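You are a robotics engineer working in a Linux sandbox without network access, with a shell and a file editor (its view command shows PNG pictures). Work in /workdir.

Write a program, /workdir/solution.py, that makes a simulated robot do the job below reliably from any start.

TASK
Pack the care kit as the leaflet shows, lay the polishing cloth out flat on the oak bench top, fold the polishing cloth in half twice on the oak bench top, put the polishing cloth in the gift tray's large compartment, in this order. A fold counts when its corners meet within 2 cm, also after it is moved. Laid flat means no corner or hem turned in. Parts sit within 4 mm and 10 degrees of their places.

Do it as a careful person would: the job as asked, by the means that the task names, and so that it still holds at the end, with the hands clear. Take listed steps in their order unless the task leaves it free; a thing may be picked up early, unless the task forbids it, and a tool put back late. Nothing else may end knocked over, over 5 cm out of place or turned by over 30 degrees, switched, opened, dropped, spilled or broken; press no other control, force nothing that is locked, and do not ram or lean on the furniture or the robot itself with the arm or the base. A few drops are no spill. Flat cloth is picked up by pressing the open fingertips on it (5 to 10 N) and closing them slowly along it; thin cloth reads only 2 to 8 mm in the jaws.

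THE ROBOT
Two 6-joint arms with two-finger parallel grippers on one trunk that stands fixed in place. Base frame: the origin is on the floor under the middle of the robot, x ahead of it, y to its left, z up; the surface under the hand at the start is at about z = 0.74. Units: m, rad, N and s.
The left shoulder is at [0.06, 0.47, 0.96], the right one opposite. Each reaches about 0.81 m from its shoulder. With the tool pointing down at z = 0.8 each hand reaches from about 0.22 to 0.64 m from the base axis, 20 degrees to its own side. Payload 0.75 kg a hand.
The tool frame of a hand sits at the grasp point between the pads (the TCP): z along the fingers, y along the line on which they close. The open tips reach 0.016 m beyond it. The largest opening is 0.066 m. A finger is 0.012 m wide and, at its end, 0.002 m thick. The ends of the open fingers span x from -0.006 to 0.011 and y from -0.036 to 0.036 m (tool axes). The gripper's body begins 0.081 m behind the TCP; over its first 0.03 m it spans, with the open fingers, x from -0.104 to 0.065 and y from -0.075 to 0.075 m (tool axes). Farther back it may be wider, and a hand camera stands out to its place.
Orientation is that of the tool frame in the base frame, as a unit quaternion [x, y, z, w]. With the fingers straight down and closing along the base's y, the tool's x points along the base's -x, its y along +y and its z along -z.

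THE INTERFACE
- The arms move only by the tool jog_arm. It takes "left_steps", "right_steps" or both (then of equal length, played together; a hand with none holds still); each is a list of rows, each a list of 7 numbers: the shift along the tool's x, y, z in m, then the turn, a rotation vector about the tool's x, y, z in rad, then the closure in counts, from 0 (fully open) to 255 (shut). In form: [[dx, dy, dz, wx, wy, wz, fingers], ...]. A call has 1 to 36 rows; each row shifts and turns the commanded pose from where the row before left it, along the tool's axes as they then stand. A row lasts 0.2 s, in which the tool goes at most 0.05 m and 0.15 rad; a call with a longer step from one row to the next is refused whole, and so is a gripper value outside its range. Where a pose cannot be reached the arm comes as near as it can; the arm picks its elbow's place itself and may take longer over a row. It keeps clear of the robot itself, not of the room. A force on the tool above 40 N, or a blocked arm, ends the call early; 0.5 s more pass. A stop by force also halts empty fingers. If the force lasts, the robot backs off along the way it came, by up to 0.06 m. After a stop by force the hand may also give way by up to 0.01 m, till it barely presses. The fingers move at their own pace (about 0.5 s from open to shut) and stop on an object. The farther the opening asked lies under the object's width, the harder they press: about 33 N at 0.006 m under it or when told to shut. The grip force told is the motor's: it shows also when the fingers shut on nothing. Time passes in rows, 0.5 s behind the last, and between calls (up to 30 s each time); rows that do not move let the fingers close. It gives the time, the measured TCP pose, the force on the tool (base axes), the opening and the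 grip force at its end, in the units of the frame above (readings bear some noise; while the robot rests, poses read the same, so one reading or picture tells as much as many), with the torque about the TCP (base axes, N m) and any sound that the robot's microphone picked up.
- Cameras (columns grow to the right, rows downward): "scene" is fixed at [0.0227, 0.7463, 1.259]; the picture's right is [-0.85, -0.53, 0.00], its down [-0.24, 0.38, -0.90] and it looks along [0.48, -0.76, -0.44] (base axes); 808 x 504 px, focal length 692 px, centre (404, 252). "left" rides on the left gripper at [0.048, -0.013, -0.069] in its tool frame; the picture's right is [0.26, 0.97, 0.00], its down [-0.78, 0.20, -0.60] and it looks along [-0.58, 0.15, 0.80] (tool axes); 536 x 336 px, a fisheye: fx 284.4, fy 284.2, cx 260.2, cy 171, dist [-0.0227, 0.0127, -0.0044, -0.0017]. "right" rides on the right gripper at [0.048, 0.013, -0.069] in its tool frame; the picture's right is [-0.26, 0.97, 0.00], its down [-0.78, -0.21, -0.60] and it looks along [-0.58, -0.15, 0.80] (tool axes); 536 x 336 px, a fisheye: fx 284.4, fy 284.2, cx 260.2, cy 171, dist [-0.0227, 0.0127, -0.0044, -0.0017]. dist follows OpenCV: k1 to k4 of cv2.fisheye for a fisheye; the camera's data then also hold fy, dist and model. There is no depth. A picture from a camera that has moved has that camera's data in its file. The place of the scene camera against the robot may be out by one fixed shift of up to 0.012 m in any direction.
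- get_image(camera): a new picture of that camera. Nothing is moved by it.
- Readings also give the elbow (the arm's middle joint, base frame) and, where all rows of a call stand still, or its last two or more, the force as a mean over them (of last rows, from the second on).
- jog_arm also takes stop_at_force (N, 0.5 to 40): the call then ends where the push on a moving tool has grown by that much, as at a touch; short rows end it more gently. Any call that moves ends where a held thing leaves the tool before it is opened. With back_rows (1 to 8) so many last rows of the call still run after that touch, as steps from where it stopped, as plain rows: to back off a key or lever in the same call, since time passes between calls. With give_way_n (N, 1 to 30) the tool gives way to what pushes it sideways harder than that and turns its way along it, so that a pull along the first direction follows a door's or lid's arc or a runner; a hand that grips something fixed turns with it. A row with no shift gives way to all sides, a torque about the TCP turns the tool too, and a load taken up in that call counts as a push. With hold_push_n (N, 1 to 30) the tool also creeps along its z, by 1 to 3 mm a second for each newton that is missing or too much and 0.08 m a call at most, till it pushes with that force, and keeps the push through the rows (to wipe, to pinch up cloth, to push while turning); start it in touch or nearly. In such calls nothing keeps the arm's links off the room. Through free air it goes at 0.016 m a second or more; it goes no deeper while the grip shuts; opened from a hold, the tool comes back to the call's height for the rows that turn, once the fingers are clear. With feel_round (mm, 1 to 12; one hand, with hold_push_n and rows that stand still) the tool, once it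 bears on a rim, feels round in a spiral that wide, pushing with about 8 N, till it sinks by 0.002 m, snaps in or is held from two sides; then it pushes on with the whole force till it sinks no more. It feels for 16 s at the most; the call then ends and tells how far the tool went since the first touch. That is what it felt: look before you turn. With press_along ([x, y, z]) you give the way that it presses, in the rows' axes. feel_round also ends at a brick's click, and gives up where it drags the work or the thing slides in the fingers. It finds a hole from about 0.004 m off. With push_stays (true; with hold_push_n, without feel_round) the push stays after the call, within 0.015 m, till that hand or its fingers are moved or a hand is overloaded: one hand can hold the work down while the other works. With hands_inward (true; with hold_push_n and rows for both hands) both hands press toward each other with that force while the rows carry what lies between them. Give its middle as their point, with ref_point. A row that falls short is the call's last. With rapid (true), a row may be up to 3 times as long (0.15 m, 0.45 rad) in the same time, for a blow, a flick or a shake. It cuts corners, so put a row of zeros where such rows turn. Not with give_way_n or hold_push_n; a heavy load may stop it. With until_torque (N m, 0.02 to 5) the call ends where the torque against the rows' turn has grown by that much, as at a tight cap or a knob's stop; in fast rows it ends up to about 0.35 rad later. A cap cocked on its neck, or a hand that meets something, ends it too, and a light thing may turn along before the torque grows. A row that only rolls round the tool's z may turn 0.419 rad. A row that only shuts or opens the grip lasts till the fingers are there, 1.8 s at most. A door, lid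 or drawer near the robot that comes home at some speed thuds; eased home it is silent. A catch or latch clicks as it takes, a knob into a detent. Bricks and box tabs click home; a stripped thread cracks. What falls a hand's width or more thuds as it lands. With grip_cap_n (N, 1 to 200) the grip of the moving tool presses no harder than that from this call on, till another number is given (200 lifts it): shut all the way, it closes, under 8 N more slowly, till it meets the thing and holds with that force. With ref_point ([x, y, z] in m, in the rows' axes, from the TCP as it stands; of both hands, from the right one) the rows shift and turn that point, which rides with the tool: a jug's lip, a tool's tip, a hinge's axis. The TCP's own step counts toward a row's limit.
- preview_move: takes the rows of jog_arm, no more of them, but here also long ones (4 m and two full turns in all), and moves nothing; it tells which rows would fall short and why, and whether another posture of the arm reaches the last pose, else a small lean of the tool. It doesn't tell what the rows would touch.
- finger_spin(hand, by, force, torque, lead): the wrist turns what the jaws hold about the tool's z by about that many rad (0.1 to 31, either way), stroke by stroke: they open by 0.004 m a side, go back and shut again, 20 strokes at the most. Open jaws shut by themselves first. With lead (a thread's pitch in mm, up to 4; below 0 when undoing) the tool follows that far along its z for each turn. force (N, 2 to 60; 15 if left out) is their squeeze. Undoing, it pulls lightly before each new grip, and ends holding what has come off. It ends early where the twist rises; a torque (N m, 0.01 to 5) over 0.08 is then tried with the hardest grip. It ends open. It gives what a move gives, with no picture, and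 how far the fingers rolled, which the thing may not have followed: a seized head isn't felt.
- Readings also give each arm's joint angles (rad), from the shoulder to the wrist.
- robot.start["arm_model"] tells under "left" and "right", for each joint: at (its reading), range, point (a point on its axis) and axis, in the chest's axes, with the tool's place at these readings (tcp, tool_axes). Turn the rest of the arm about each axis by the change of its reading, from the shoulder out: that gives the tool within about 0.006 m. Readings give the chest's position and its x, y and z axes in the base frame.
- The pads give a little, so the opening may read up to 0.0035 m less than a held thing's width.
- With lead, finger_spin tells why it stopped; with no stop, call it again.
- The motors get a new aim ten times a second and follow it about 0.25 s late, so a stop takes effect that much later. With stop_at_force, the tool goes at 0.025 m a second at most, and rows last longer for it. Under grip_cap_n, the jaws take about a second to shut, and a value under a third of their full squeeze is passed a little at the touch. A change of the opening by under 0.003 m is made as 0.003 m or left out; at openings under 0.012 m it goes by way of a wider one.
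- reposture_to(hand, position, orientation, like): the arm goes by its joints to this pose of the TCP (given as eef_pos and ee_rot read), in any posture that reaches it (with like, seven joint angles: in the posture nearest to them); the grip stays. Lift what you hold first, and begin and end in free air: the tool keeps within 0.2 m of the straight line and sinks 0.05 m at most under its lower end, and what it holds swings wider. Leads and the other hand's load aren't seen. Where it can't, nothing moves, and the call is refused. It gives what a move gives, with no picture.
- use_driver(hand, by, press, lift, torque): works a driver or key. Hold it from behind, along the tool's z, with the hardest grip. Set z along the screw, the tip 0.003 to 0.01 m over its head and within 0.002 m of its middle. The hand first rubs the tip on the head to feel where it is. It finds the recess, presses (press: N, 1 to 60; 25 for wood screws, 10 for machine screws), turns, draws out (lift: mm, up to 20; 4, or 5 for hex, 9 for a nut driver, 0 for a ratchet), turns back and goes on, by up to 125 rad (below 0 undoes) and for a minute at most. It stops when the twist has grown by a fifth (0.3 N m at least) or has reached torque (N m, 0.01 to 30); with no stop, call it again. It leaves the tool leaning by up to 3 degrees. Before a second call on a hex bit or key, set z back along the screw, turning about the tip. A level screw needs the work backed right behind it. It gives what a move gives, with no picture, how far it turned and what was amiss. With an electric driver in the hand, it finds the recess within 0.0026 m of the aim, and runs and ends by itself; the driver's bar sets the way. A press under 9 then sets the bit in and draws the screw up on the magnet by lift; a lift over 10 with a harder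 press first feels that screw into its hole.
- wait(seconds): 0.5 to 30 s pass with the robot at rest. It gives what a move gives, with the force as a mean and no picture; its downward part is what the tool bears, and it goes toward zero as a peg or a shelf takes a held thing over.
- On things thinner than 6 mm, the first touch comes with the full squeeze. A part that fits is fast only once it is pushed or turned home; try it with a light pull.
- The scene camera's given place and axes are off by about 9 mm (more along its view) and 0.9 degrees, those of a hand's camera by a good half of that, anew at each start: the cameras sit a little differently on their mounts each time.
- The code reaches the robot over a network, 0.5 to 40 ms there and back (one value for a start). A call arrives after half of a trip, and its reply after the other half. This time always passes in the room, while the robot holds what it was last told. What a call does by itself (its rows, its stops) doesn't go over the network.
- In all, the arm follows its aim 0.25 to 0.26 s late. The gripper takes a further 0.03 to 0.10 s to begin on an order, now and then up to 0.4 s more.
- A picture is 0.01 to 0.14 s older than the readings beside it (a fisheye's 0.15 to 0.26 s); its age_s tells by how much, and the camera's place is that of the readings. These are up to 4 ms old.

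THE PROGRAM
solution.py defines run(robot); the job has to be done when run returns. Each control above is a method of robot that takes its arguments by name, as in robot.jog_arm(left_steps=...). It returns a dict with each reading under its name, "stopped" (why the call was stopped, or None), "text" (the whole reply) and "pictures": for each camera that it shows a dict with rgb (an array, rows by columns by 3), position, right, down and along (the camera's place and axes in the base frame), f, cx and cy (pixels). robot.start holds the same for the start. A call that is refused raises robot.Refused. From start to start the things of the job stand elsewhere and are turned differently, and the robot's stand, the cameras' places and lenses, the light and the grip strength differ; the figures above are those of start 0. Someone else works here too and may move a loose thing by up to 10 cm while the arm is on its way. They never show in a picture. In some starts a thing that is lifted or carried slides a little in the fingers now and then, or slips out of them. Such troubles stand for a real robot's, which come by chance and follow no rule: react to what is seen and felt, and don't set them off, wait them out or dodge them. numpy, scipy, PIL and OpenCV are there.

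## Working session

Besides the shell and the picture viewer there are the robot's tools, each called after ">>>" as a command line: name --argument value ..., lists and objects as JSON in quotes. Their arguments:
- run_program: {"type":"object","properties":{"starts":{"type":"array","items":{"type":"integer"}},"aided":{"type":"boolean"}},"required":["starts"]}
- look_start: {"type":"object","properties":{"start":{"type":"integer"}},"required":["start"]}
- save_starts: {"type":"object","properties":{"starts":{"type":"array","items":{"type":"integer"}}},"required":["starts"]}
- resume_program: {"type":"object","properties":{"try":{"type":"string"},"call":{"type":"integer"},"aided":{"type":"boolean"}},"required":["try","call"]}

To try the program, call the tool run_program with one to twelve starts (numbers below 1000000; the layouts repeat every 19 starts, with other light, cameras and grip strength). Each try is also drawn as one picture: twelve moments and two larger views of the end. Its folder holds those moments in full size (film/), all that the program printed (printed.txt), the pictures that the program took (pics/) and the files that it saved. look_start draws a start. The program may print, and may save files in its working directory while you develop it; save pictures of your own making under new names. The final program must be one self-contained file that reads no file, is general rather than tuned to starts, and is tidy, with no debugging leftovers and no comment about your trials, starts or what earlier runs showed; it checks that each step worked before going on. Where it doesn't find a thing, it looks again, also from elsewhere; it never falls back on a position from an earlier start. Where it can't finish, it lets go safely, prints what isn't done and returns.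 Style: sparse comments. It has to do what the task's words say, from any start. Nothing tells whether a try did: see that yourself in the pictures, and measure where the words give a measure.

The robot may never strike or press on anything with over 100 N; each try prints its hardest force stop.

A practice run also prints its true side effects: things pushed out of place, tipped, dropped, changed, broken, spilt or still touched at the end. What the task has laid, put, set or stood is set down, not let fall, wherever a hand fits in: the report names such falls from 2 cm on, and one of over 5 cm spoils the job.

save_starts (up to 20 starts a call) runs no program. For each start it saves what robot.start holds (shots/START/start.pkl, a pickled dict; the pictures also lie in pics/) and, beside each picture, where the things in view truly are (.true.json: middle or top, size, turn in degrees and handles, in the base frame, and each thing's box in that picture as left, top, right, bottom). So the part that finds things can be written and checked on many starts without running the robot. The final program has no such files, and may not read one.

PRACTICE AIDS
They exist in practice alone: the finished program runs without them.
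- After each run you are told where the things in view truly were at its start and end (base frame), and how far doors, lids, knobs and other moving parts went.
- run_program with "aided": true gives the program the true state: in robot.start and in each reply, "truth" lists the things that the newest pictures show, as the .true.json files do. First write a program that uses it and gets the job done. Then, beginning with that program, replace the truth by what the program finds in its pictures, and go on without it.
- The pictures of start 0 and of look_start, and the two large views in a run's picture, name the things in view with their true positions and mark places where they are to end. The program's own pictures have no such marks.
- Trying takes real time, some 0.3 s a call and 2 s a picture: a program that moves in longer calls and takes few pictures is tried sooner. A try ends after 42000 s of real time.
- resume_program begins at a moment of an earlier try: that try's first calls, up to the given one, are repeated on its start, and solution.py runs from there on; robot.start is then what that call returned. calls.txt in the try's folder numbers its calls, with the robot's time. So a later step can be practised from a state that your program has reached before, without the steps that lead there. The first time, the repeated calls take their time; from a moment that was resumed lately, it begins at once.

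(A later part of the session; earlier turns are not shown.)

```bash
cd /workdir; cat src/m_folds.py src/n_job.py
```

```text
class Folder(Spreader):
    """Folds the flat cloth twice and lays it in the tray."""
    TWIST, SPAN = 0.2, 0.04

    def axes(self, outline):
        ahead = heading(outline.yaw())
        return ahead, np.cross(UP, ahead) * self.side

    def shift(self, outline, to, tail, slack=0.012):
        """Slides the folded cloth to a place and squares it there, its loose side toward `tail`."""
        for _ in range(4):
            by = round(wrap(bearing(tail) - bearing(self.tail) + outline.yaw()) / (math.pi / 2)) * math.pi / 2 - outline.yaw()
            if norm(to - outline.centre) < slack and abs(by) < 6.5 * slack:
                return outline
            self.turn(outline, to, by)
            outline = self.see(0.25)
        raise Trouble("the cloth does not slide to its place")

    def take_midline(self, outline):
        """Pinches both ends of the line that halves the cloth, a hand at each."""
        rig, helper, main, (ahead, out) = self.rig, self.helper, self.main, self.axes(outline)

        def place(arm):
            way = out if arm is main else -out
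            return outline.hem((outline.corner(ahead, way) + outline.corner(-ahead, way)) / 2, way) - 0.02 * way
        facing = self.side_by_side({arm: (place(arm), bearing(out) + self.side * self.TWIST) for arm in (helper, main)}, self.SPAN, 0.2)
        for arm in facing:
            self.recheck(arm, outline)
        rig.move({arm: [tip_pose(place(arm), h, R) for h in (0.05, 0.016)] for arm, R in facing.items()}, 0.08, opening=self.SPAN, trust=1)
        rig.move({arm: [tip_pose(place(arm), 0.003, R)] for arm, R in facing.items()}, 0.04, trust=0)
        self.press(main, [(main.aim(), self.SPAN)] * 4, 5)
        for arm in facing:
            self.gather(arm)
        self.lift(helper, main, rise=0.02, still=2)
        if not (self.holds(helper) and self.holds(main)):
            self.let_go(helper, main, opening=0.025)
            raise Trouble("the cloth cannot be pinched")

    def first_fold(self, outline):
        """Lets the cloth hang doubled from its middle line, and draws it onto the bench with the fold toward the tray."""
        self.take_midline(outline)
        holds = {arm: (at(arm.tips(), 0), arm.aim()[1]) for arm in self.rig.arms}
        middle, end = at(self.helper.tips() + self.main.tips(), 0) / 2, self.spot(0.155, 0.045)
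        start = end + 0.18 * self.out

        def pose(arm, place, height, share, lean=0.0):
            (tips, R), turn = holds[arm], rz(-share * (self.side * math.pi / 2 + outline.yaw()))
            R = rot(np.cross(self.out, UP) * lean) @ turn @ blend(R, downward(bearing(-R[:, 0])), share)
            return self.over(arm, place + turn @ (tips - middle), height, R)
        up = [(middle, 0.15, 0)] + [(middle + t * (start - middle), 0.16, t) for t in (0.25, 0.5, 0.75, 1)]
        down = [(start + t * (end - start), height, 1, lean) for t, height, lean in
                ((0, 0.134, 0), (0.2, 0.122, 0), (0.38, 0.106, 0.03), (0.6, 0.072, 0.1), (0.78, 0.04, 0.2), (0.91, 0.022, 0.3), (1, 0.014, 0.3))]
        for marks, still in (([(middle, 0.09, 0)], 2), (up, 5), (down, 0)):
            self.rig.move({arm: [pose(arm, *mark) for mark in marks] for arm in holds}, 0.1, still=still)
        self.let_go(*holds, opening=0.025)
        self.last_seen, self.tail = end + 0.07 * self.out, self.out

    def take_fold(self, arm, outline, place, inward):
        """Slips one finger under a folded edge and shuts the jaws."""
        def pose(depth, height, opening=0.04):
            return finger_pose(edge + depth * inward, self.floor(edge) + height, R, opening)
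        R = downward(wrap(2 * bearing(inward) + math.pi) / 2, 0.6, bearing(inward))
        for bite in (0.008, 0.013, 0.018):
            self.hover(arm, outline.hem(place(), -inward), R, 0.04)
            self.recheck(arm, outline)
            edge = outline.hem(place(), -inward)
            if self.rig.hand_gap(pose(-0.014, 0.006), 0.04, ("bench",)) < 0:
                raise Trouble("the hand has no room at the cloth")
            self.rig.move({arm: [pose(-0.014, 0.04), pose(-0.014, 0.014)]}, 0.08, trust=1)
            self.rig.move({arm: [pose(-0.014, 0.001)]}, 0.04, trust=0)
            steps = [(-0.014, 0.04), *np.linspace((-0.014, 0.04), (bite, 0.04), 5),
                     *np.linspace((bite, 0.04), (bite + 0.004, 0), 8)] + [(bite + 0.004, 0)] * 2
            self.press(arm, [(pose(depth, 0.001, width), width) for depth, width in steps], 3)
            if self.holds(arm):
                return
            self.let_go(arm, opening=0.02)
        raise Trouble("the cloth cannot be taken by its fold")

    def take_corners(self, outline, entry):
        """Runs a finger under the strip's raised end and along it to the free corners, and shuts the jaws on both."""
        rig, arm, (ahead, out) = self.rig, self.main, self.axes(outline)
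        R = rot(np.cross(UP, out) * 0.45) @ downward(bearing(-out), 0.72, bearing(ahead))
        rig.go(arm, arm.solve(*finger_pose(outline.corner(-ahead, out), 0.05, R, 0.05)), 0.05, alone=False, still=1)
        outline.refresh(rig.look(arm))
        start, clamp = entry - 0.015 * ahead, outline.corner(-ahead, out) - 0.027 * out + 0.017 * ahead
        with contextlib.suppress(Stopped):
            rig.move({arm: [finger_pose(start, height, R, 0.05) for height in (0.025, 0.014)]}, 0.08, trust=1)
            rig.move({arm: [finger_pose(p, 0.007, R, 0.05) for p in (start, entry + 0.018 * ahead, clamp)]}, 0.04, still=1)
            rig.play({arm: self.rows(arm, [(finger_pose(clamp, 0.007, R, w), w) for w in np.r_[np.linspace(0.05, 0, 10), 0, 0]])})
        if not (self.holds(arm) and self.holds(self.helper)):
            rig.grip([arm], max(arm.opening, 0.02), 3)
            rig.move({arm: [(arm.aim()[0] - 0.05 * R[:, 2], R)]}, 0.05)

    def take_end(self, outline):
        """Takes the strip's near end, with one hand at the fold and one at the free corners."""
        rig, helper, (ahead, out) = self.rig, self.helper, self.axes(outline)
        rig.park(self.main)
        self.take_fold(helper, outline, lambda: outline.corner(-ahead, -out) + 0.014 * ahead, out)
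        hold, first, R = at(helper.tips(), 0), helper.aim()[1], downward(bearing(ahead), 0.9, bearing(out))
        rig.move({helper: [self.over(helper, hold + 0.005 * out, 0.044, R)]}, 0.08, still=1, trust=1)
        rig.move({helper: [self.over(helper, hold + 0.009 * out, 0.055, R)]}, 0.08, still=1)
        for _ in range(3):
            if self.holds(helper) and not self.holds(self.main):
                self.take_corners(outline, outline.hem(hold + 0.042 * out, -ahead))
        if not (self.holds(helper) and self.holds(self.main)):
            rig.move({helper: [self.over(helper, hold, 0.012, first)]}, 0.08)
            self.let_go(helper, opening=0.02)
            raise Trouble("the strip's end cannot be taken")

    def second_fold(self, outline):
        """Turns the strip's near end over onto its far one, which the lift draws into the reach of both hands."""
        outline = self.shift(outline, self.spot(0.475 - self.origin[0], 0.146), self.out)
        rig, helper, main, before, (ahead, out) = self.rig, self.helper, self.main, copy.copy(outline), self.axes(outline)
        corner, hem = before.corner(ahead, out), unit(before.corner(ahead, -out) - before.corner(ahead, out))
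        self.take_end(outline)
        goals = {helper: corner + (0.032 + min(0.093, norm(main.tips() - helper.tips()))) * hem, main: corner + 0.032 * hem}

        def facing(arm, share):
            def curve(*values):
                return np.interp(share, (0.1, 0.3, 0.5, 1), values)
            if arm is main:
                R = downward(bearing(-out), curve(0.7, 0.3, 0, -0.7), bearing(ahead))
                return rot(np.cross(UP, out) * curve(0.2, 0.15, 0.3, 0.3)) @ R
            R = downward(0, curve(0.9, 0.75, 0.55, 0.55), bearing(self.out))
            return rz(-0.3 * self.side * share) @ R @ rz(self.side * min(1.9, 2.5 * share))

        def raised(arm, far, height, share):
            top = goals[arm] + (max(self.front + 0.062, 0.29) - goals[arm][0]) * ahead
            return self.over(arm, arm.tips() + far * (top - arm.tips()), height, facing(arm, share))

        def swung(arm, turn, miss=0):
            radius = 0.12 - 0.015 * math.sin(turn)
            place = moved(goals[arm] + (radius * math.cos(turn) - 0.14) * ahead) + miss
            return self.over(arm, place, 0.013 + radius * math.sin(turn), facing(arm, 1 - turn / math.pi))
        rig.move({arm: [raised(arm, *mark) for mark in ((0.2, 0.053, 0.1), (0.7, 0.12, 0.3), (1, 0.175, 0.5))] for arm in goals}, 0.1, still=2)
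        for turns in ((1.5, 1.0), (0.65, 0.35)):
            moved = before.slide([rig.look(arm) for arm in goals], ahead, 0.07, 0.23)
            rig.move({arm: [swung(arm, turn) for turn in turns] for arm in goals}, 0.1, still=2)
        miss = cloth_tip(rig.look(main), moved(corner), unit(moved(corner) - moved(corner - ahead - out))) - moved(corner)
        rig.move({arm: [swung(arm, turn, miss) for turn in (0.2, 0.0)] for arm in goals}, 0.06, still=1)
        rig.play({arm: self.rows(arm, [((p + (arm is main) * R[:, 1] * np.sign(R[2, 1]) * w / 2, R), w) for w in (0.009, 0.018)])
                  for arm in goals for p, R in [arm.aim()]}, trust=0)
        rig.move({arm: [(p + far * (1 if arm is main else 0.3) * ahead + rise * UP, R)
                        for far, rise in ((0.015, 0.004), (0.032, 0.012), (0.036, 0.06))]
                  for arm in goals for p, R in [arm.aim()]}, 0.05)
        self.last_seen, self.tail = moved(before.centre + 0.07 * ahead), unit(ahead + out)

    def stow(self, outline):
        """Turns the packet's last fold toward the tray, and draws it by that fold into the large compartment."""
        find_tray(self.rig, self.tray, self.main)
        if not self.floor(outline.centre - 0.04 * self.out):
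            outline = self.shift(outline, self.spot(0.125, 0.235), self.out - self.AHEAD, 0.04)
        arm, (ahead, out) = self.helper if self.floor(outline.centre - 0.04 * self.out) else self.main, self.axes(outline)
        self.take_fold(arm, outline, lambda: outline.centre - 0.07 * out - 0.005 * ahead, out)
        middle, inward = at(self.tray.world([-0.04, 0, 0]), 0), -rz(self.tray.yaw) @ self.out
        start, first, last = at(arm.tips(), 0), arm.aim()[1], downward(self.tray.yaw + 0.1 * self.side)
        self.last_seen = middle = middle + (start - outline.centre) @ ahead * heading(self.tray.yaw)
        marks = [(start + 0.02 * inward, 0.04, 0.2)] + [
            (middle + far * inward, height, share) for far, height, share in ((-0.14, 0.065, 0.6), (-0.06, 0.065, 1), (0.028, 0.05, 1))
            if far > (start - middle) @ inward + 0.02] + [(middle + 0.055 * inward, 0.016, 1)]
        self.rig.move({arm: [self.over(arm, place, height, blend(first, last, t)) for place, height, t in marks]}, 0.1, trust=1)
        self.let_go(arm, opening=0.03, rise=0.09)

    def pat(self, outline):
        """Pats down the loose corners of the packet in the tray."""
        arm, (ahead, out) = self.main, self.axes(outline)
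        corner, way = outline.corner(-ahead, out), unit(out - ahead)
        R = self.stance(arm, [corner - 0.016 * way], [bearing(way) + k * math.pi for k in (1, 0)], 0.006, 0.4, 0.014)
        self.hover(arm, corner - 0.026 * way, R, 0.006)
        self.rig.move({arm: [tip_pose(corner - 0.026 * way, 0.04, R)]}, 0.08, trust=1, still=1)
        self.rig.move({arm: [tip_pose(corner - inset * way, h, R) for inset, h in ((0.018, 0.022), (0.016, 0.008))]}, 0.04, trust=0, still=10)
        self.lift(arm)

    def finish(self):
        """Looks at the cloth after each step and does what its shape calls for; an uneven fold is opened out again."""
        attempts, patted, self.last_seen = 0, False, self.see_basket().place
        for _ in range(16):
            try:
                outline, slack = attempts and self.see(0.25), 0.002 * (attempts - 1)
                if outline and outline.folded(2, slack + 0.012) and self.floor(outline.centre):
                    if self.tray.compartment_gap(outline.points) < -0.01:
                        self.stow(outline)
                    elif patted:
                        return
                    else:
                        patted = True
                        self.pat(outline)
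                elif outline and outline.folded(2, slack):
                    self.stow(outline)
                elif outline and outline.folded(1, slack):
                    self.second_fold(outline)
                else:
                    attempts, patted = attempts + 1, False
                    self.first_fold(self.spread())
            except Trouble:
                self.recover()
                if self.rig.clock > self.deadline:
                    raise
        raise Trouble("the cloth's folds do not come out even")


class Job:
    """The steps of the task."""

    def __init__(self, rig):
        self.rig, self.folder = rig, None
        self.tray, views = survey(rig)
        self.bench = Bench(views, self.tray)
        rig.room.update(self.bench.solids)
        self.basket = self.find_basket(views)
        rig.room["basket"] = self.basket.solids()
        self.side = 1 if self.basket.place[1] > self.tray.place[1] else -1
        self.packer = Packer(rig, self.tray, self.bench, rig.right if self.side > 0 else rig.left)
        self.packer.review(views)

    def find_basket(self, views):
        for ahead in (0.38, 0.32, 0.35):
            cloth = Outline(views[-12:], BENCH_Z + 0.02)
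            basket = Basket.find(views, cloth.centre) if cloth.share >= 0.04 else None
            if basket:
                return basket
            views = sweep(self.rig, ahead)
        raise Trouble("the basket with the cloth was not found")

    def fold(self):
        self.folder = Folder(self.rig, self.tray, self.bench, self.basket, self.side)
        self.folder.finish()

    def tidy(self):
        self.folder.move_basket(self.basket)

    def clear_hands(self):
            self.packer.free_hand()
            if self.folder:
                self.folder.recover()
        for arm in self.rig.arms:
            with contextlib.suppress(Trouble):
                self.rig.park(arm)


def run(robot):
    try:
        job = Job(Rig(robot))
    except Exception as error:
        print("Nothing is done:", error)
        return
    for name, step in (("packing the care kit", job.packer.pack), ("folding the cloth and putting it in the tray", job.fold),
                       ("putting the basket back", job.tidy), ("the last check of the care kit", job.packer.pack)):
        try:
            step()
        except Exception as error:
            print(f"Not done: {name} ({error})")
        job.clear_hands()
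```

```bash
cd /workdir; sed -n 96,216p src/l_folder.py
```

```text
    def smooth(self, arm, corner, way):
        """Brushes out over a corner that stands up or is turned in, and presses it down."""
        start, end = corner - 0.06 * way, corner - 0.014 * way
        R = self.stance(arm, [start, end], [bearing(way) + k * math.pi / 2 for k in (0, 2, 1, 3)], 0.012, 0.4)
        self.hover(arm, start, R, 0.012)
        self.rig.move({arm: [tip_pose(start, 0.018, R)]}, 0.08, trust=1)
        self.rig.move({arm: [tip_pose(start + t * (end - start), h, R) for t, h in ((0.1, 0.007), (1, 0.005))]}, 0.05, trust=0)
        self.press(arm, [(tip_pose(end, 0.002, R), 0.012)] * 4, 2)
        self.lift(arm)

    def drag(self, arm, start, end, twist=0.0):
        """Slides the cloth with the fingertips pressed on it."""
        yaw = bearing(start - arm.chain.shoulder) - twist / 2
        R = self.stance(arm, [start, end], [yaw, yaw + math.pi / 2, yaw - math.pi / 2], 0.012, 0.4, twist=twist)
        self.hover(arm, start, R, 0.012)
        self.touch(arm, start, R, 0.012)
        shares = np.r_[0, np.linspace(0, 1, int(norm(end - start) / 0.012) + 3), 1]
        self.press(arm, [(tip_pose(start + t * (end - start), 0.003, R @ rz(-t * twist)), 0.012) for t in shares], 2)
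        self.lift(arm)


class Spreader(Hands):
    """Takes the cloth from its basket and lays it out flat beside the tray."""
    AHEAD, PATIENCE = heading(0), 1200

    def __init__(self, rig, tray, bench, basket, side):
        super().__init__(rig)
        self.tray, self.basket, self.side, self.out = tray, basket, side, heading(side * math.pi / 2)
        self.main = rig.left if side > 0 else rig.right
        self.helper, self.wall, self.front = rig.other(self.main), side * bench.sides[side], bench.front
        self.origin = (max(bench.front, 0.24) + 0.008) * self.AHEAD + (tray.footprint() @ self.out[:2]).max() * self.out
        self.home = self.last_seen = self.spot(0.148, 0.172)
        self.tail, self.deadline = -self.AHEAD, rig.clock + self.PATIENCE

    def spot(self, ahead, aside):
        """A place, measured from where the tray's side meets the bench's front edge."""
        return self.origin + ahead * self.AHEAD + aside * self.out

    def views(self, place, distance=0.4, ways=((0.0, 0.1),)):
        """Pictures of a place, slanted in those of the given ways that the arm can manage."""
        arm, ray, views = self.main, unit([-0.42, 0.05 * self.side, 0.9]), []
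        for toward, slant in ways:
            with contextlib.suppress(Trouble):
                q = viewpoint(self.rig, arm, at(place, BENCH_Z), distance, toward, slant, 0.4 * (toward - self.side), ray)
                self.rig.go(arm, q, OPEN, still=1)
                views.append(self.rig.look(arm))
        return views or sweep(self.rig, 0.32)

    def floor(self, place):
        """The height of what the cloth lies on at a place."""
        return (Tray.FLOOR - BENCH_Z) * (self.tray.compartment_gap(place) > 0)

    def see(self, distance=0.4):
        self.rig.park(self.helper)
        ways, z = ((1.3, 0.45), (0, -0.1), (-1.3, 0.45)), BENCH_Z + 0.002 + self.floor(self.last_seen)
        views = self.views(self.last_seen, distance, ways)
        outline = Outline(views, z)
        if outline.share < 0.04:
            outline = Outline(sweep(self.rig, 0.32), z)
            if outline.share >= 0.04:
                views = self.views(outline.centre, distance, ways)
                outline = Outline(views, z)
        for _ in range(3):
            if len(outline.hidden) > 10:
                views += self.views(outline.hidden[len(outline.hidden) // 2], distance)
                outline = Outline(views, z)
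        if outline.share < 0.04:
            raise Trouble("the cloth is nowhere to be seen")
        self.last_seen = outline.centre
        return outline

    def see_basket(self):
        near, facing = self.basket.place, self.basket.yaw
        basket = Basket.find(self.views(near, 0.4, ((1.0, 0.45), (-0.5, 0.2))), near, facing)
        if basket is None:
            views = sweep(self.rig, 0.38)
            for ahead, aside in itertools.product((0.2, 0.42), (0.2, 0.42)):
                basket = basket or Basket.find(views, self.spot(ahead, aside), facing)
        if basket is None:
            raise Trouble("the basket is nowhere to be seen")
        self.basket, self.rig.room["basket"] = basket, basket.solids()
        return basket

    def move_basket(self, goal):
        """Slides the basket by its near wall; turns it where there is room."""
        def hold(place, yaw):
            return self.over(arm, place - Basket.RIM.mean() * heading(yaw), 0.035, downward(yaw - self.side * math.pi / 2))
        arm = self.main
        for _ in range(5):
            basket = self.see_basket()
            if norm(basket.place - goal.place) < 0.015 and abs(basket.yaw - goal.yaw) < 0.12:
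                return
            p, R = hold(basket.place, basket.yaw)
            self.rig.go(arm, arm.solve(p - 0.06 * R[:, 2], R), 0.03)
            self.rig.move({arm: [(p, R)]}, 0.08)
            self.rig.grip([arm], 0.0, 4)
            if self.holds(arm):
                path = []
                for t in np.linspace(0, 1, 7)[1:]:
                    step = Basket(basket.place + t * (goal.place - basket.place), basket.yaw + t * (goal.yaw - basket.yaw))
                    excess = (step.footprint() @ self.out[:2]).max() + 0.012 - self.wall
                    path.append(hold(step.place - (t < 1) * max(0.0, excess) * self.out, step.yaw))
                with contextlib.suppress(Stopped):
                    self.rig.move({arm: path}, 0.08)
                yaw = bearing(-arm.pose()[1][:, 0]) + self.side * math.pi / 2
                self.basket = Basket(at(arm.tips(), 0) + Basket.RIM.mean() * heading(yaw), yaw)
                self.rig.room["basket"] = self.basket.solids()
            self.rig.grip([arm], 0.024, 3)
            self.lift(arm, rise=0.06)
        raise Trouble("the basket cannot be moved")

    def draw_out(self):
        """Pinches the cloth at the basket's wall and draws it over that wall, so that two corners trail behind."""
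        arm, leave = self.main, -self.out
        self.move_basket(Basket(self.spot(0.19, 0.49), 0.0))
        middle, R = self.basket.place - 0.02 * self.AHEAD, downward(bearing(leave), 0.4)
        # The hand backs off as it comes down, or it would stub the corner that hangs below it.
        path = ((0.06, 0.13, 0.4), (0.135, 0.14, 0.4), (0.24, 0.11, 0.5), (0.405, 0.1, 0.65), (0.405, 0.08, 0.65),
                (0.385, 0.06, 0.65), (0.36, 0.035, 0.6))
        for depth in (0.06, 0.05, 0.04):
            self.hover(arm, middle + depth * leave, R, 0.04, 0.03)
```

```bash
cd /workdir; cat src/c_arm.py src/d_rig.py
```

```text
class Trouble(Exception):
    """A step cannot go on as planned."""


def shell(low, high, step=0.014):
    """Points on the edges of a box and on its face toward the fingertips."""
    axes = [np.linspace(a, b, math.ceil((b - a) / step) + 1) for a, b in zip(low, high)]
    points = np.array(list(itertools.product(*axes)))
    outer = np.isclose(points, low) | np.isclose(points, high)
    return points[(outer.sum(1) >= 2) | np.isclose(points[:, 2], high[2])]


HAND_BODY = np.vstack([shell((-0.022, -0.075, -0.108), (0.024, 0.075, -0.081)),
                       shell((-0.104, -0.022, -0.138), (-0.06, 0.022, -0.101)),
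                       shell((0.035, -0.025, -0.1), (0.065, 0.025, -0.073)),
                       shell((-0.022, -0.03, -0.2), (0.022, 0.03, -0.125), 0.03)])
HAND_BALLS = np.array([[-0.08, 0, -0.118], [-0.04, 0, -0.12], [0.045, 0, -0.085], [0, 0, -0.135], [0, 0, -0.17]]
                      + [[0, y, z] for z in (-0.095, -0.055) for y in (-0.055, -0.02, 0.02, 0.055)]
                      + [[0, -0.02, -0.012], [0, 0.02, -0.012]])
BALL_RADII = np.array([0.035] * 21 + [0.027] * 4 + [0.02] * 2)
TIPS = np.array([0.0035, 0.0, TIP])


@functools.lru_cache(maxsize=None)
def finger_points(width):
    depths = (0, 0.006, 0.012, 0.02, 0.028, 0.036, 0.045, 0.055, 0.065, 0.075)
    return np.vstack([finger_section(width, side, d) for side in (-1, 1) for d in depths])


def tip_pose(xy, height, R):
    """The tool's pose with its fingertips at a height over a place on the bench."""
    return at(xy, BENCH_Z + height + 0.005 * abs(R[2, 0])) - R @ TIPS, R


def finger_pose(xy, height, R, opening):
    """The pose of a leaning tool with the lower of its fingertips at a height over a place."""
    return tip_pose(xy, height, R)[0] + R[:, 1] * np.sign(R[2, 1]) * opening / 2, R


class Arm:
    """One arm and its camera. `errors` holds joint offsets, joint sag, and the camera's shift and turn."""
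    SPREAD = np.array([0.03, 0.015, 0.015, 0.06, 0.03, 0.02] + [0.002, 0.002, 0.002] + [0.005] * 3 + [0.006] * 3)
    LAG = np.array([0.002, 0.019, 0.006, 0.0015, 0.003, 0.001])

    def __init__(self, start, side):
        self.side = side
        self.chain = Chain(start["arm_model"][side], np.array(start["chest position"]))
        self.outward = math.copysign(1.0, self.chain.shoulder[1])
        self.errors = np.zeros(len(self.SPREAD))
        self.read(start)
        self.rest()
        self.opening, self.load = OPEN, np.zeros((0, 3))
        picture, (p, R) = start["pictures"][side], self.chain.pose(self.q)
        axes = np.column_stack([picture[k] for k in ("right", "down", "along")])
        self.nominal_mount = R.T @ (picture["position"] - p), Rotation.from_matrix(R.T @ axes).as_matrix()
        self.lens, self.gains = Lens(picture), np.ones(3, np.float32)

    def read(self, reply):
        q = self.chain.joints(reply[self.side + "_joint angles"])
        miss = np.array(reply[self.side + "_eef_pos"]) - self.chain.pose(q)[0]
        J = self.chain.jacobian(q)[:3]
        self.q = q + J.T @ np.linalg.solve(J @ J.T + 0.01 * np.eye(3), miss)
        self.width = reply[self.side + "_width"]
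        self.force = np.array(reply[self.side + "_ft_force"])

    def rest(self):
        """Takes the measured pose as the commanded one."""
        self.goal, self.lead, self.command = self.q.copy(), np.zeros(6), self.chain.pose(self.q)

    def astray(self):
        (p, R), (wanted, facing) = self.pose(), self.aim()
        return norm(p - wanted) > 0.045 or norm(rotvec(R.T @ facing)) > 0.2

    def offsets(self, q, errors):
        bend = np.array([0, math.sin(q[1] + self.chain.crook), math.sin(q[1] + q[2]) - 1, math.sin(q[3]), 0, 0])
        return errors[:6] + bend * np.r_[0, errors[6:9], 0, 0]

    def pose(self, q=None, errors=None):
        q = self.q if q is None else q
        return self.chain.pose(q + self.offsets(q, self.errors if errors is None else errors))

    def aim(self):
        return self.pose(self.goal)

    def solve(self, p, R, slack=0.0):
        q = self.chain.solve(p, R, slack)
        return None if q is None else q - self.offsets(q, self.errors)

    def leaning(self, p, R, slack=0.012):
        """R, leant away from the shoulder as little as brings the place p into reach."""
        axis = unit(np.cross(at(p - self.chain.shoulder, 0), UP))
        for lean in np.arange(0, 1.3, 0.02):
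            leant = rot(axis * lean) @ R
            if self.chain.solve(p, leant, slack) is not None:
                return leant
        return R

    def track(self, poses, q=None, pieces=12):
        """Joint angles along straight lines through the poses, or None where the arm cannot follow."""
        q, track = self.goal if q is None else q, []
        p0, R0 = self.pose(q)
        for p, R in poses:
            turn = rotvec(R0.T @ R)
            for t in np.arange(1, pieces + 1) / pieces:
                before, q = q, self.solve(p0 + t * (p - p0), R0 @ rot(turn * t))
                if q is None or np.abs(q - before).max() > 1.2:
                    return None
                track.append(q)
            p0, R0 = p, R
        return track

    def tips(self):
        p, R = self.pose()
        return p + R @ TIPS

    def upright(self, share=1.0):
        """The tool's orientation with a share of its lean taken out."""
        R = self.aim()[1]
        return blend(R, swing(R[:, 2], -UP) @ R, share)

    def balls(self, q):
        """The middles of balls that cover the arm and the hand."""
        points, _, p, R = self.chain.links(q + self.offsets(q, self.errors))
        return np.vstack([np.linspace(points[1], points[2], 6)[2:], np.linspace(points[2], points[3], 9)[1:],
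                          p + HAND_BALLS @ R.T])

    def mount(self, errors=None):
        e = self.errors if errors is None else errors
        return self.nominal_mount[0] + e[9:12], rot(e[12:15]) @ self.nominal_mount[1]

    def camera(self, q, errors=None):
        (p, R), (m, M) = self.pose(q, errors), self.mount(errors)
        return p + R @ m, R @ M

    def clear_pixels(self, width):
        """The part of the hand camera's picture that its own fingers leave free."""
        clear = (self.lens.grid[..., 2] > 0.5).astype(np.uint8)
        clear[[0, -1]] = clear[:, [0, -1]] = 0
        m, M = self.mount()
        for side in (-1, 1):
            tip, middle, back = (finger_section(width, side, d) for d in (0.0, 0.046, 0.075))
            bulge = np.array([[0, 0, 0], [0, side * 0.014, 0]] * 2)
            for solid in (np.vstack([tip, middle]), np.vstack([middle + bulge, back + bulge * 0.3])):
                t = np.linspace(0, 1, 6)[:, None, None, None]
                points = (solid[:, None] * t + solid[None] * (1 - t)).reshape(-1, 3)
                hull = cv2.convexHull(np.round(self.lens.pixels((points - m) @ M)).astype(np.int32))
                cv2.fillConvexPoly(clear, hull, 0)
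        return cv2.erode(clear, disc(2))

    def facing(self, target, distance, R, ray=(-0.3, 0.0, 0.95)):
        """The tool's place from which its camera has the target ahead of the fingertips."""
        return np.asarray(target, float) - R @ (unit(ray) * distance + self.mount()[0])

    def row(self, q, opening):
        """The jog row to joint angles q; it leads each joint by what its friction holds back."""
        change = np.clip(self.lead + 10 * (q - self.goal), -self.LAG, self.LAG) - self.lead
        p0, R0 = self.command
        for share in (1.0, 0.5, 0.2, 0.0):
            p1, R1 = self.chain.pose(q + self.lead + share * change)
            if norm(p1 - p0) < 0.049:
                break
        shift, turn = R0.T @ (p1 - p0), rotvec(R0.T @ R1)
        shift, turn = shift / max(1.0, norm(shift) / 0.0495), turn / max(1.0, norm(turn) / 0.148)
        self.goal, self.lead, self.opening = q, self.lead + share * change, opening
        self.command = p0 + R0 @ shift, R0 @ rot(turn)
        return [*map(float, shift), *map(float, turn), round(255 * (1 - opening / OPEN))]


class Stopped(Trouble):
    """The robot ended a move early."""


class Rig:
    """Both arms and the cameras."""

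    def __init__(self, robot):
        self.robot, self.clock = robot, robot.start["clock"]
        self.left, self.right = self.arms = Arm(robot.start, "left"), Arm(robot.start, "right")
        self.scene_lens = Lens(robot.start["pictures"]["scene"])
        self.room = {"bench": [Solid((0.7, 0, BENCH_Z - 0.1), np.eye(3), (0.6, 1.0, 0.1))],
                     "trunk": [Solid((0, 0, 0.7), np.eye(3), (0.178, 0.6, 0.135))]}

    def other(self, arm):
        return self.right if arm is self.left else self.left

    def look(self, arm=None):
        name = arm.side if arm else "scene"
        return View(self.robot.get_image(camera=name)["pictures"][name], arm.lens if arm else self.scene_lens, arm)

    def play(self, rows, trust=0.5, **options):
        """Runs jog rows; `trust` is how much of the miss at the end is put down to the commanded pose."""
        count = len(next(iter(rows.values())))
        for i in range(0, count, 36):
            try:
                reply = self.robot.jog_arm(**{a.side + "_steps": r[i:i + 36] for a, r in rows.items()}, **options)
            except self.robot.Refused as refusal:
                reply = dict(self.robot.wait(seconds=0.5), stopped=str(refusal))
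            self.clock = reply["clock"]
            for arm in self.arms:
                arm.read(reply)
            astray = i + 36 >= count and trust and any(arm.astray() for arm in rows)
            if reply["stopped"] or astray:
                for arm in rows:
                    arm.rest()
                raise Stopped(reply["stopped"] or "an arm has not got to its goal")
        for arm in rows:
            arm.command = arm.chain.pose(arm.goal + arm.lead + trust * (arm.q - arm.goal))

    def follow(self, tracks, speed=0.2, opening=None, still=0, **options):
        """Moves along tracks of joint angles, of one length for both arms, at a limited pace."""
        tracks = {a: np.vstack([a.goal] + list(t)) for a, t in tracks.items()}
        cost = 1e-6
        for arm, track in tracks.items():
            poses = [arm.chain.pose(q) for q in track]
            cost = np.maximum(cost, [max(norm(b[0] - a[0]) / min(0.2 * speed, 0.042), norm(rotvec(a[1].T @ b[1])) / 0.12)
                                     for a, b in zip(poses, poses[1:])])
            cost = np.maximum(cost, np.abs(np.diff(track, axis=0)).max(1) / 0.14)
        clock = np.r_[0, np.cumsum(cost)]
        times = np.linspace(0, clock[-1], math.ceil(clock[-1]) + 1)[1:]
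        if clock[-1] > 2 and speed > 0.05:
            times = np.r_[0.3 * times[0], times[:-1], clock[-1] - 0.3 * times[0], clock[-1]]
        rows = {}
        for arm, track in tracks.items():
            steps = np.column_stack([np.interp(times, clock, column) for column in track.T])
            width = arm.opening if opening is None else opening
            rows[arm] = [arm.row(q, width) for q in list(steps) + [steps[-1]] * still]
        self.play(rows, **options)

    def move(self, paths, speed=0.2, **options):
        """Moves tools in straight lines through lists of poses."""
        tracks = {arm: arm.track(poses) for arm, poses in paths.items()}
        if any(track is None for track in tracks.values()):
            raise Trouble("a pose is out of reach")
        self.follow(tracks, speed, **options)

    def home_in(self, arm, pose, point):
        """Comes down to a pose until a point of the tool reads true; friction then acts alike on the way on down."""
        p, R = pose
        q, back = arm.solve(p, R), arm.solve(p + 0.008 * UP, R)
        if q is None or back is None:
            raise Trouble("a pose is out of reach")
        back += 0.004 * np.sign(back - q)
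        for _ in range(4):
            self.play({arm: [arm.row(k, arm.opening) for k in (back, back, (back + q) / 2, q, q)]}, trust=0.6)
            place, facing = arm.pose()
            if norm((place + facing @ point - p - R @ point) * (1, 1, 0.25)) < 0.0011:
                return

    def push(self, arm, rows, force, **options):
        """Runs rows while the tool bears down with a force."""
        with contextlib.suppress(Stopped):
            self.play({arm: rows}, trust=0, hold_push_n=force, press_along=(-arm.aim()[1][2]).tolist(), **options)
            arm.goal = arm.q.copy()
            p, R = arm.chain.pose(arm.q + arm.lead)
            arm.command = p - 0.003 * UP, R

    def grip(self, arms, opening, rows=1, **options):
        steps = {a: [a.row(a.goal, w) for w in np.linspace(a.opening, opening, rows + 1)[1:]] for a in arms}
        self.play(steps, trust=0.0, **options)

    def gap(self, points, ignore=()):
        """The least distance from points to the known things in the room."""
        return min(solid.gaps(points).min() for name, solids in self.room.items() if name not in ignore
                   for solid in solids)

    def hand_gap(self, pose, opening, ignore=(), touch=()):
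        """The room round a hand at a pose; its fingers alone may touch the things named in `touch`."""
        p, R = pose
        return min(self.gap(p + finger_points(round(opening, 3)) @ R.T, (*ignore, *touch)),
                   self.gap(p + HAND_BODY @ R.T, ignore) - 0.003)

    def arm_gap(self, arm, q, opening=None):
        (p, R), opening = arm.pose(q), arm.opening if opening is None else opening
        points = np.vstack([finger_points(round(opening, 3)), HAND_BODY, arm.load])
        return min(self.gap(p + points @ R.T), self.gap(arm.balls(q)[3:12]) - 0.03)

    def apart(self, arm, q, other_q=None):
        other = self.other(arm)
        offsets = arm.balls(q)[:, None] - other.balls(other.goal if other_q is None else other_q)
        return float((np.linalg.norm(offsets, axis=-1) - BALL_RADII - BALL_RADII[:, None]).min())

    def route(self, arm, q, opening):
        """Joint angles by which the arm gets to q clear of the room and the other arm, or None."""
        def raised(q, z, pull):
            p, R = arm.pose(q)
            p = at(p - pull * unit(at(p - arm.chain.shoulder, 0)), max(z, p[2]))
            lifted = arm.solve(p, arm.leaning(p, R))
            return q if lifted is None or np.abs(lifted - q).max() > 1.2 else lifted

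        def clear(way):
            track = np.vstack([np.linspace(a, b, int(np.abs((b - a) * [1, 1, 1, 0.4, 0.4, 0.2]).max() / 0.04) + 2)[1:]
                               for a, b in zip(way, way[1:])])
            for k in track:
                p = arm.pose(k)[0]
                need = min([0.018] + [gap - 0.003 + 0.1 * max(0.0, norm(p - place) - 0.04) for place, gap in ends])
                if self.arm_gap(arm, k, opening) < need or self.apart(arm, k) < between:
                    return None
            return track
        ends = [(arm.pose(k)[0], self.arm_gap(arm, k, opening)) for k in (arm.goal, q)]
        between = min(0.015, self.apart(arm, arm.goal) - 0.003)
        for z, pull in ((0, 0), (0.84, 0), (0.87, 0), (0.9, 0), (0.93, 0), (0.96, 0.06), (0.87, 0.15), (1.05, 0.04), (1.05, 0.15)):
            track = clear([arm.goal, raised(arm.goal, z, pull), raised(q, z, pull), q] if z else [arm.goal, q])
            if track is not None:
                return track
        return None

    def go(self, arm, q, opening=None, speed=0.2, alone=True, **options):
        """Takes an arm through free air to joint angles q; if it works alone, the other one makes way."""
        if q is None:
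            raise Trouble("a pose is out of reach")
        widest = max(arm.opening, opening or 0.0, arm.width)
        track = self.route(arm, q, widest)
        if track is None and alone:
            self.park(self.other(arm))
            track = self.route(arm, q, widest)
        if track is None:
            raise Trouble(f"there is no free way for the {arm.side} arm")
        self.follow({arm: track}, speed, opening, **options)

    def park(self, arm):
        q = arm.solve(arm.chain.shoulder + [0.27, -0.05 * arm.outward, 0.07], downward(0))
        if np.abs(q - arm.goal).max() > 0.1:
            self.go(arm, q, alone=False)
```

```bash
cd /workdir/dev; cat x_cloth.py x_r.py x_job.py sum.sh; cat mk.py; ls; ls ../runs | tail -30
```

```text
import sys; sys.path[:0]=['/workdir/dev']
from tracer import *
import glob
trace(Folder,'see see_basket draw_out take_middle trail lay turn tow open_out spread recover take_hem take_midline first_fold take_end second_fold take_fold stow smooth pat shift take_corners move_basket finish',saving=('see',))
_see=Folder.see
def see(s,*a,**k):
    if G.rec.clock>LIMIT and G.rec.tag in ('spread','open_out'): raise SystemError('time')
    o=_see(s,*a,**k); t=G.ctx.pop('after',None)
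    if t:
        (pairs if t=='F1' else f2)(t); z=np.sort(cv2.minAreaRect((o.points[:,:2]*1000).astype(np.float32))[1]); ok=o.folded(1 if t=='F1' else 2,.012*(t=='IN'))
        if ok and CLOSE and (t!='IN' or G.ctx.get('patted')): close(s,o,t)
        log('size' if ok else 'CHECK',z.round().astype(int).tolist(),'%.2f'%o.share,'gap %d'%(1000*s.tray.compartment_gap(o.points)) if t=='IN' else '')
    return o
Folder.see=see; LIMIT=700; CLOSE=1
def close(s,o,t):
    a,b=s.axes(o); tag=G.rec.tag; G.rec.tag='close'+t
    for k in dict(F1=(1,-1),F2=(1,),IN=(-1,))[t]:
        w=unit(k*a+b); inspect(s.rig,s.main,at(o.extreme(w)-.012*w,.745),.15,[(bearing(-w)+x,.6) for x in (-.6,.6)])
    G.rec.tag=tag
for n,t in dict(first_fold='F1',second_fold='F2',stow='IN',pat='IN').items():
    def w(fn,t=t):
        def g(*a): fn(*a); G.ctx['after']=t; G.ctx['patted']=fn.__name__=='pat'
        return g
    setattr(Folder,n,w(getattr(Folder,n)))
def C(): return np.array(truth('polishing cloth')['own_corners'])+G.off
_pinch=Folder.pinch
def pinch(s,arm,*a):
    r=_pinch(s,arm,*a); s.rig.look(arm); c=C()-arm.tips(); log('pinch',arm.side,r,'%.1f'%(arm.width*1000),mm(min(c,key=norm))); return r
Folder.pinch=pinch
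_grip=Rig.grip
def grip(s,arms,*a,**k):
    if G.rec.tag in ('first_fold','second_fold'): s.look(s.right); log('release',*[mm(x.tips()-[0,0,.74]) for x in arms],cloth())
    _grip(s,arms,*a,**k)
Rig.grip=grip
_play=Rig.play
def play(s,rows,*a,**k):
    if G.rec.tag=='second_fold' and len(rows)==2 and len(rows[s.left])==2: s.look(s.right); log('release',*[mm(x.tips()-[0,0,.74]) for x in rows],cloth())
    _play(s,rows,*a,**k)
Rig.play=play
_tm=Folder.take_midline
def tm(s,o): _tm(s,o); s.rig.look(s.main); log('pinched')
Folder.take_midline=tm
def at_state(robot,run):
    d='%s_start%d'%(run,start_no()); t=robot.start['clock']
    N=[int(re.search(r'state(\d+)',p).group(1)) for p in glob.glob('/workdir/runs/%s/state*.pkl'%d)]
    T=[(int(l.split()[0]),float(l.split()[1])) for l in open('/workdir/runs/%s/calls.txt'%d) if l[0].isdigit()]
    return resume(robot,d,min((abs(c-t),n) for n,c in T if n in N)[1])
def pairs(t='F1'):
    c=C(); b=min(([c[0]-c[1],c[3]-c[2]],[c[0]-c[3],c[1]-c[2]]),key=lambda r:max(map(norm,r))); log(t,mm(b)); return max(map(norm,b))
def f2(t='F2'):
    c=C(); c=c[np.argsort(c[:,2])]; d=max(norm((a-b)[:2]) for a in c for b in c); log(t,mm(c[1:]-c[0]),mm(d),mm(max(norm(a-b) for a in c for b in c))); return d
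def setup(robot):
    rig=Rig(begin(robot)); tray,bench,basket=cached(rig)
    rig.room['parts']=[Solid(tray.pocket(n)+UP*h/2,np.eye(3),(0,0,h/2),rad) for n,rad,h in zip(Tray.POCKETS,(.01,.022,.015,.025,.01),(.064,.048,.076,.046,.064))]
    f=Folder(rig,tray,bench,basket,-1); G.ctx=dict(f=f,home=basket,quiet=('basket','walls')); f.last_seen=basket.place
    return f
def variant():
    n=int(open('/workdir/tmp/n').read()); open('/workdir/tmp/n','w').write(str(n+1)); return eval(open('/workdir/tmp/v').read())[n]
#MAIN
@guarded
def run(robot):
    setup(robot).finish()

LIMIT=520
@guarded
def run(robot):
    setup(robot).finish()

LIMIT=1e9
def pst():
    n=G.ctx.get('name'); t=truth(n)
    return '' if not t else 'T%s t%d'%(mm(np.array(t['centre'])+G.off-[0,0,.74]),t['tilt'])
Part.brief=lambda p:'%s t%.1f'%(mm(p.centre-[0,0,.74]),math.degrees(angle(p.R[:,2],UP)))
_adv=Packer.advance
def adv(s,n): G.ctx['name']=n; return _adv(s,n)
Packer.advance=adv
_w=Packer.watch
def watch(s):
    h0=s.held; t0=s.tray.place.copy(); r=_w(s); p=s.held.carried_by(s.arm.pose()); foot=p.centre-p.R[:,2]*p.shape.half[2]*np.sign(p.R[2,2]); se=s.nearest_seat(p)
    log('  miss',((foot-s.tray.pocket(p.name))*1000).round(1),'rot',np.degrees(rotvec(p.R@se.R.T)).round(1),'dheld',((s.held.centre-h0.centre)*1000).round(1),'%.1f'%math.degrees(angle(s.held.R[:,2],h0.R[:,2])),'dtray',((s.tray.place-t0)*1000).round(1)); return r
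Packer.watch=watch
_pl=Packer.plan
def plan(s,p):
    g,k=_pl(s,p); log('  plan kind',k,'lean %.0f'%math.degrees(angle(g[0][1][:,2],-UP)),'slant %.0f'%math.degrees(angle(g[2].R[:,2],-UP)),'held',mm(g[2].centre)); return g,k
Packer.plan=plan
_cf=Packer.confirm
def confirm(s,names,views):
    _cf(s,names,views); log('  kit' if set(names)<=s.done else 'KIT',*['%s %s %.2f'%(n[:3],mm(s.parts[n].centre-s.nearest_seat(s.parts[n]).centre),s.parts[n].support(views,s.screens(n))[0]) for n in names])
Packer.confirm=confirm
trace(Packer,'advance locate take enters insert set_down release pack',saving=('advance',),state=pst)
_init=Job.__init__
def init(s,rig):
    _init(s,rig); G.ctx=dict(f=s,job=s,quiet=('board','basket','walls'))
    if truth('gift tray'): G.off=at(s.tray.place[:2]-truth('gift tray')['centre'][:2],0)
Job.__init__=init
_fin=Folder.finish
def fin(s): G.ctx['f']=s; return _fin(s)
Folder.finish=fin
#JOB
@guarded
def run(robot):
    kit.run(begin(robot)); log('END')
for d in /workdir/runs/$1; do echo -n "${d##*start}: "; grep -E " (draw_out|trail|lay|turn|tow|spread|recover|smooth)@| (F1|F2|IN|TROUBLE|EXC|near|CHECK) " $d/log.txt | grep -v "near .* [23]$" | sed 's/, /,/g' | awk '/RAISED/{sub(/@.*/,"",$3); printf "!%s ",$3; next} /spread@/{printf "FLAT%s(%s,t%s) ",substr($NF,2),$1,$2; next} /@/{sub(/@.*/,"",$3); printf "%s%s ",($3=="turn"?"u":$3=="tow"?"w":$3),substr($NF,3); next} {$2=""; printf "{%s} ",substr($0,1,75)}'; echo; done
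"""mk.py file : solution.py = head of x_cloth.py + file"""
import sys
open('/workdir/solution.py','w').write(open('/workdir/dev/x_cloth.py').read().split('#MAIN')[0]+open(sys.argv[1]).read())
__pycache__
a.py
acts.sh
b.py
ba1.py
ba2.py
c1.py
cache.py
collect.py
common.py
common_old.py
dry.py
e.py
ed.py
ev.py
f1.py
f2.py
folds.py
fv.py
g1.py
g2.py
h1.py
j1.py
k1.py
k2.py
k3.py
k4.py
kit.py
lag.py
lag2.py
lag3.py
last.py
lg.sh
m1.py
m2.py
m3.py
m4.py
m5.py
m6.py
mid.py
mk.py
o1.py
off.py
outl.py
p0.py
p1.py
p10.py
p2.py
p3.py
p4.py
p5.py
p6.py
p7.py
p8.py
p9.py
par.sh
pk.sh
pl.sh
pp.py
pr.py
pv.py
q.py
reach.py
rec.py
s1.py
s10.py
s2.py
s3.py
s4.py
s5.py
s6.py
s7.py
s8.py
s9.py
sees.py
show.py
smoke.py
stub.py
sum.sh
t1.py
t2.py
t3.py
t4.py
t5.py
t6.py
t7.py
tracer.py
u1.py
u2.py
u3.py
u4.py
u5.py
u6.py
u7.py
u8.py
u9.py
v1.py
v2.py
v3.py
v4.py
v5.py
v6.py
w1.py
x.txt
x2.py
x3.py
x_b.py
x_c.py
x_cloth.py
x_d.py
x_flat.py
x_job.py
x_mid.py
x_n.py
x_pack.py
x_r.py
x_s.py
112_start100
112_start101
112_start102
112_start103
112_start104
112_start105
113_start1
113_start11
113_start15
113_start16
113_start17
113_start18
113_start2
113_start5
113_start6
113_start7
113_start8
113_start9
114_start0
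114_start10
114_start12
114_start13
114_start15
114_start16
114_start2
114_start3
114_start4
114_start5
114_start7
114_start8
```

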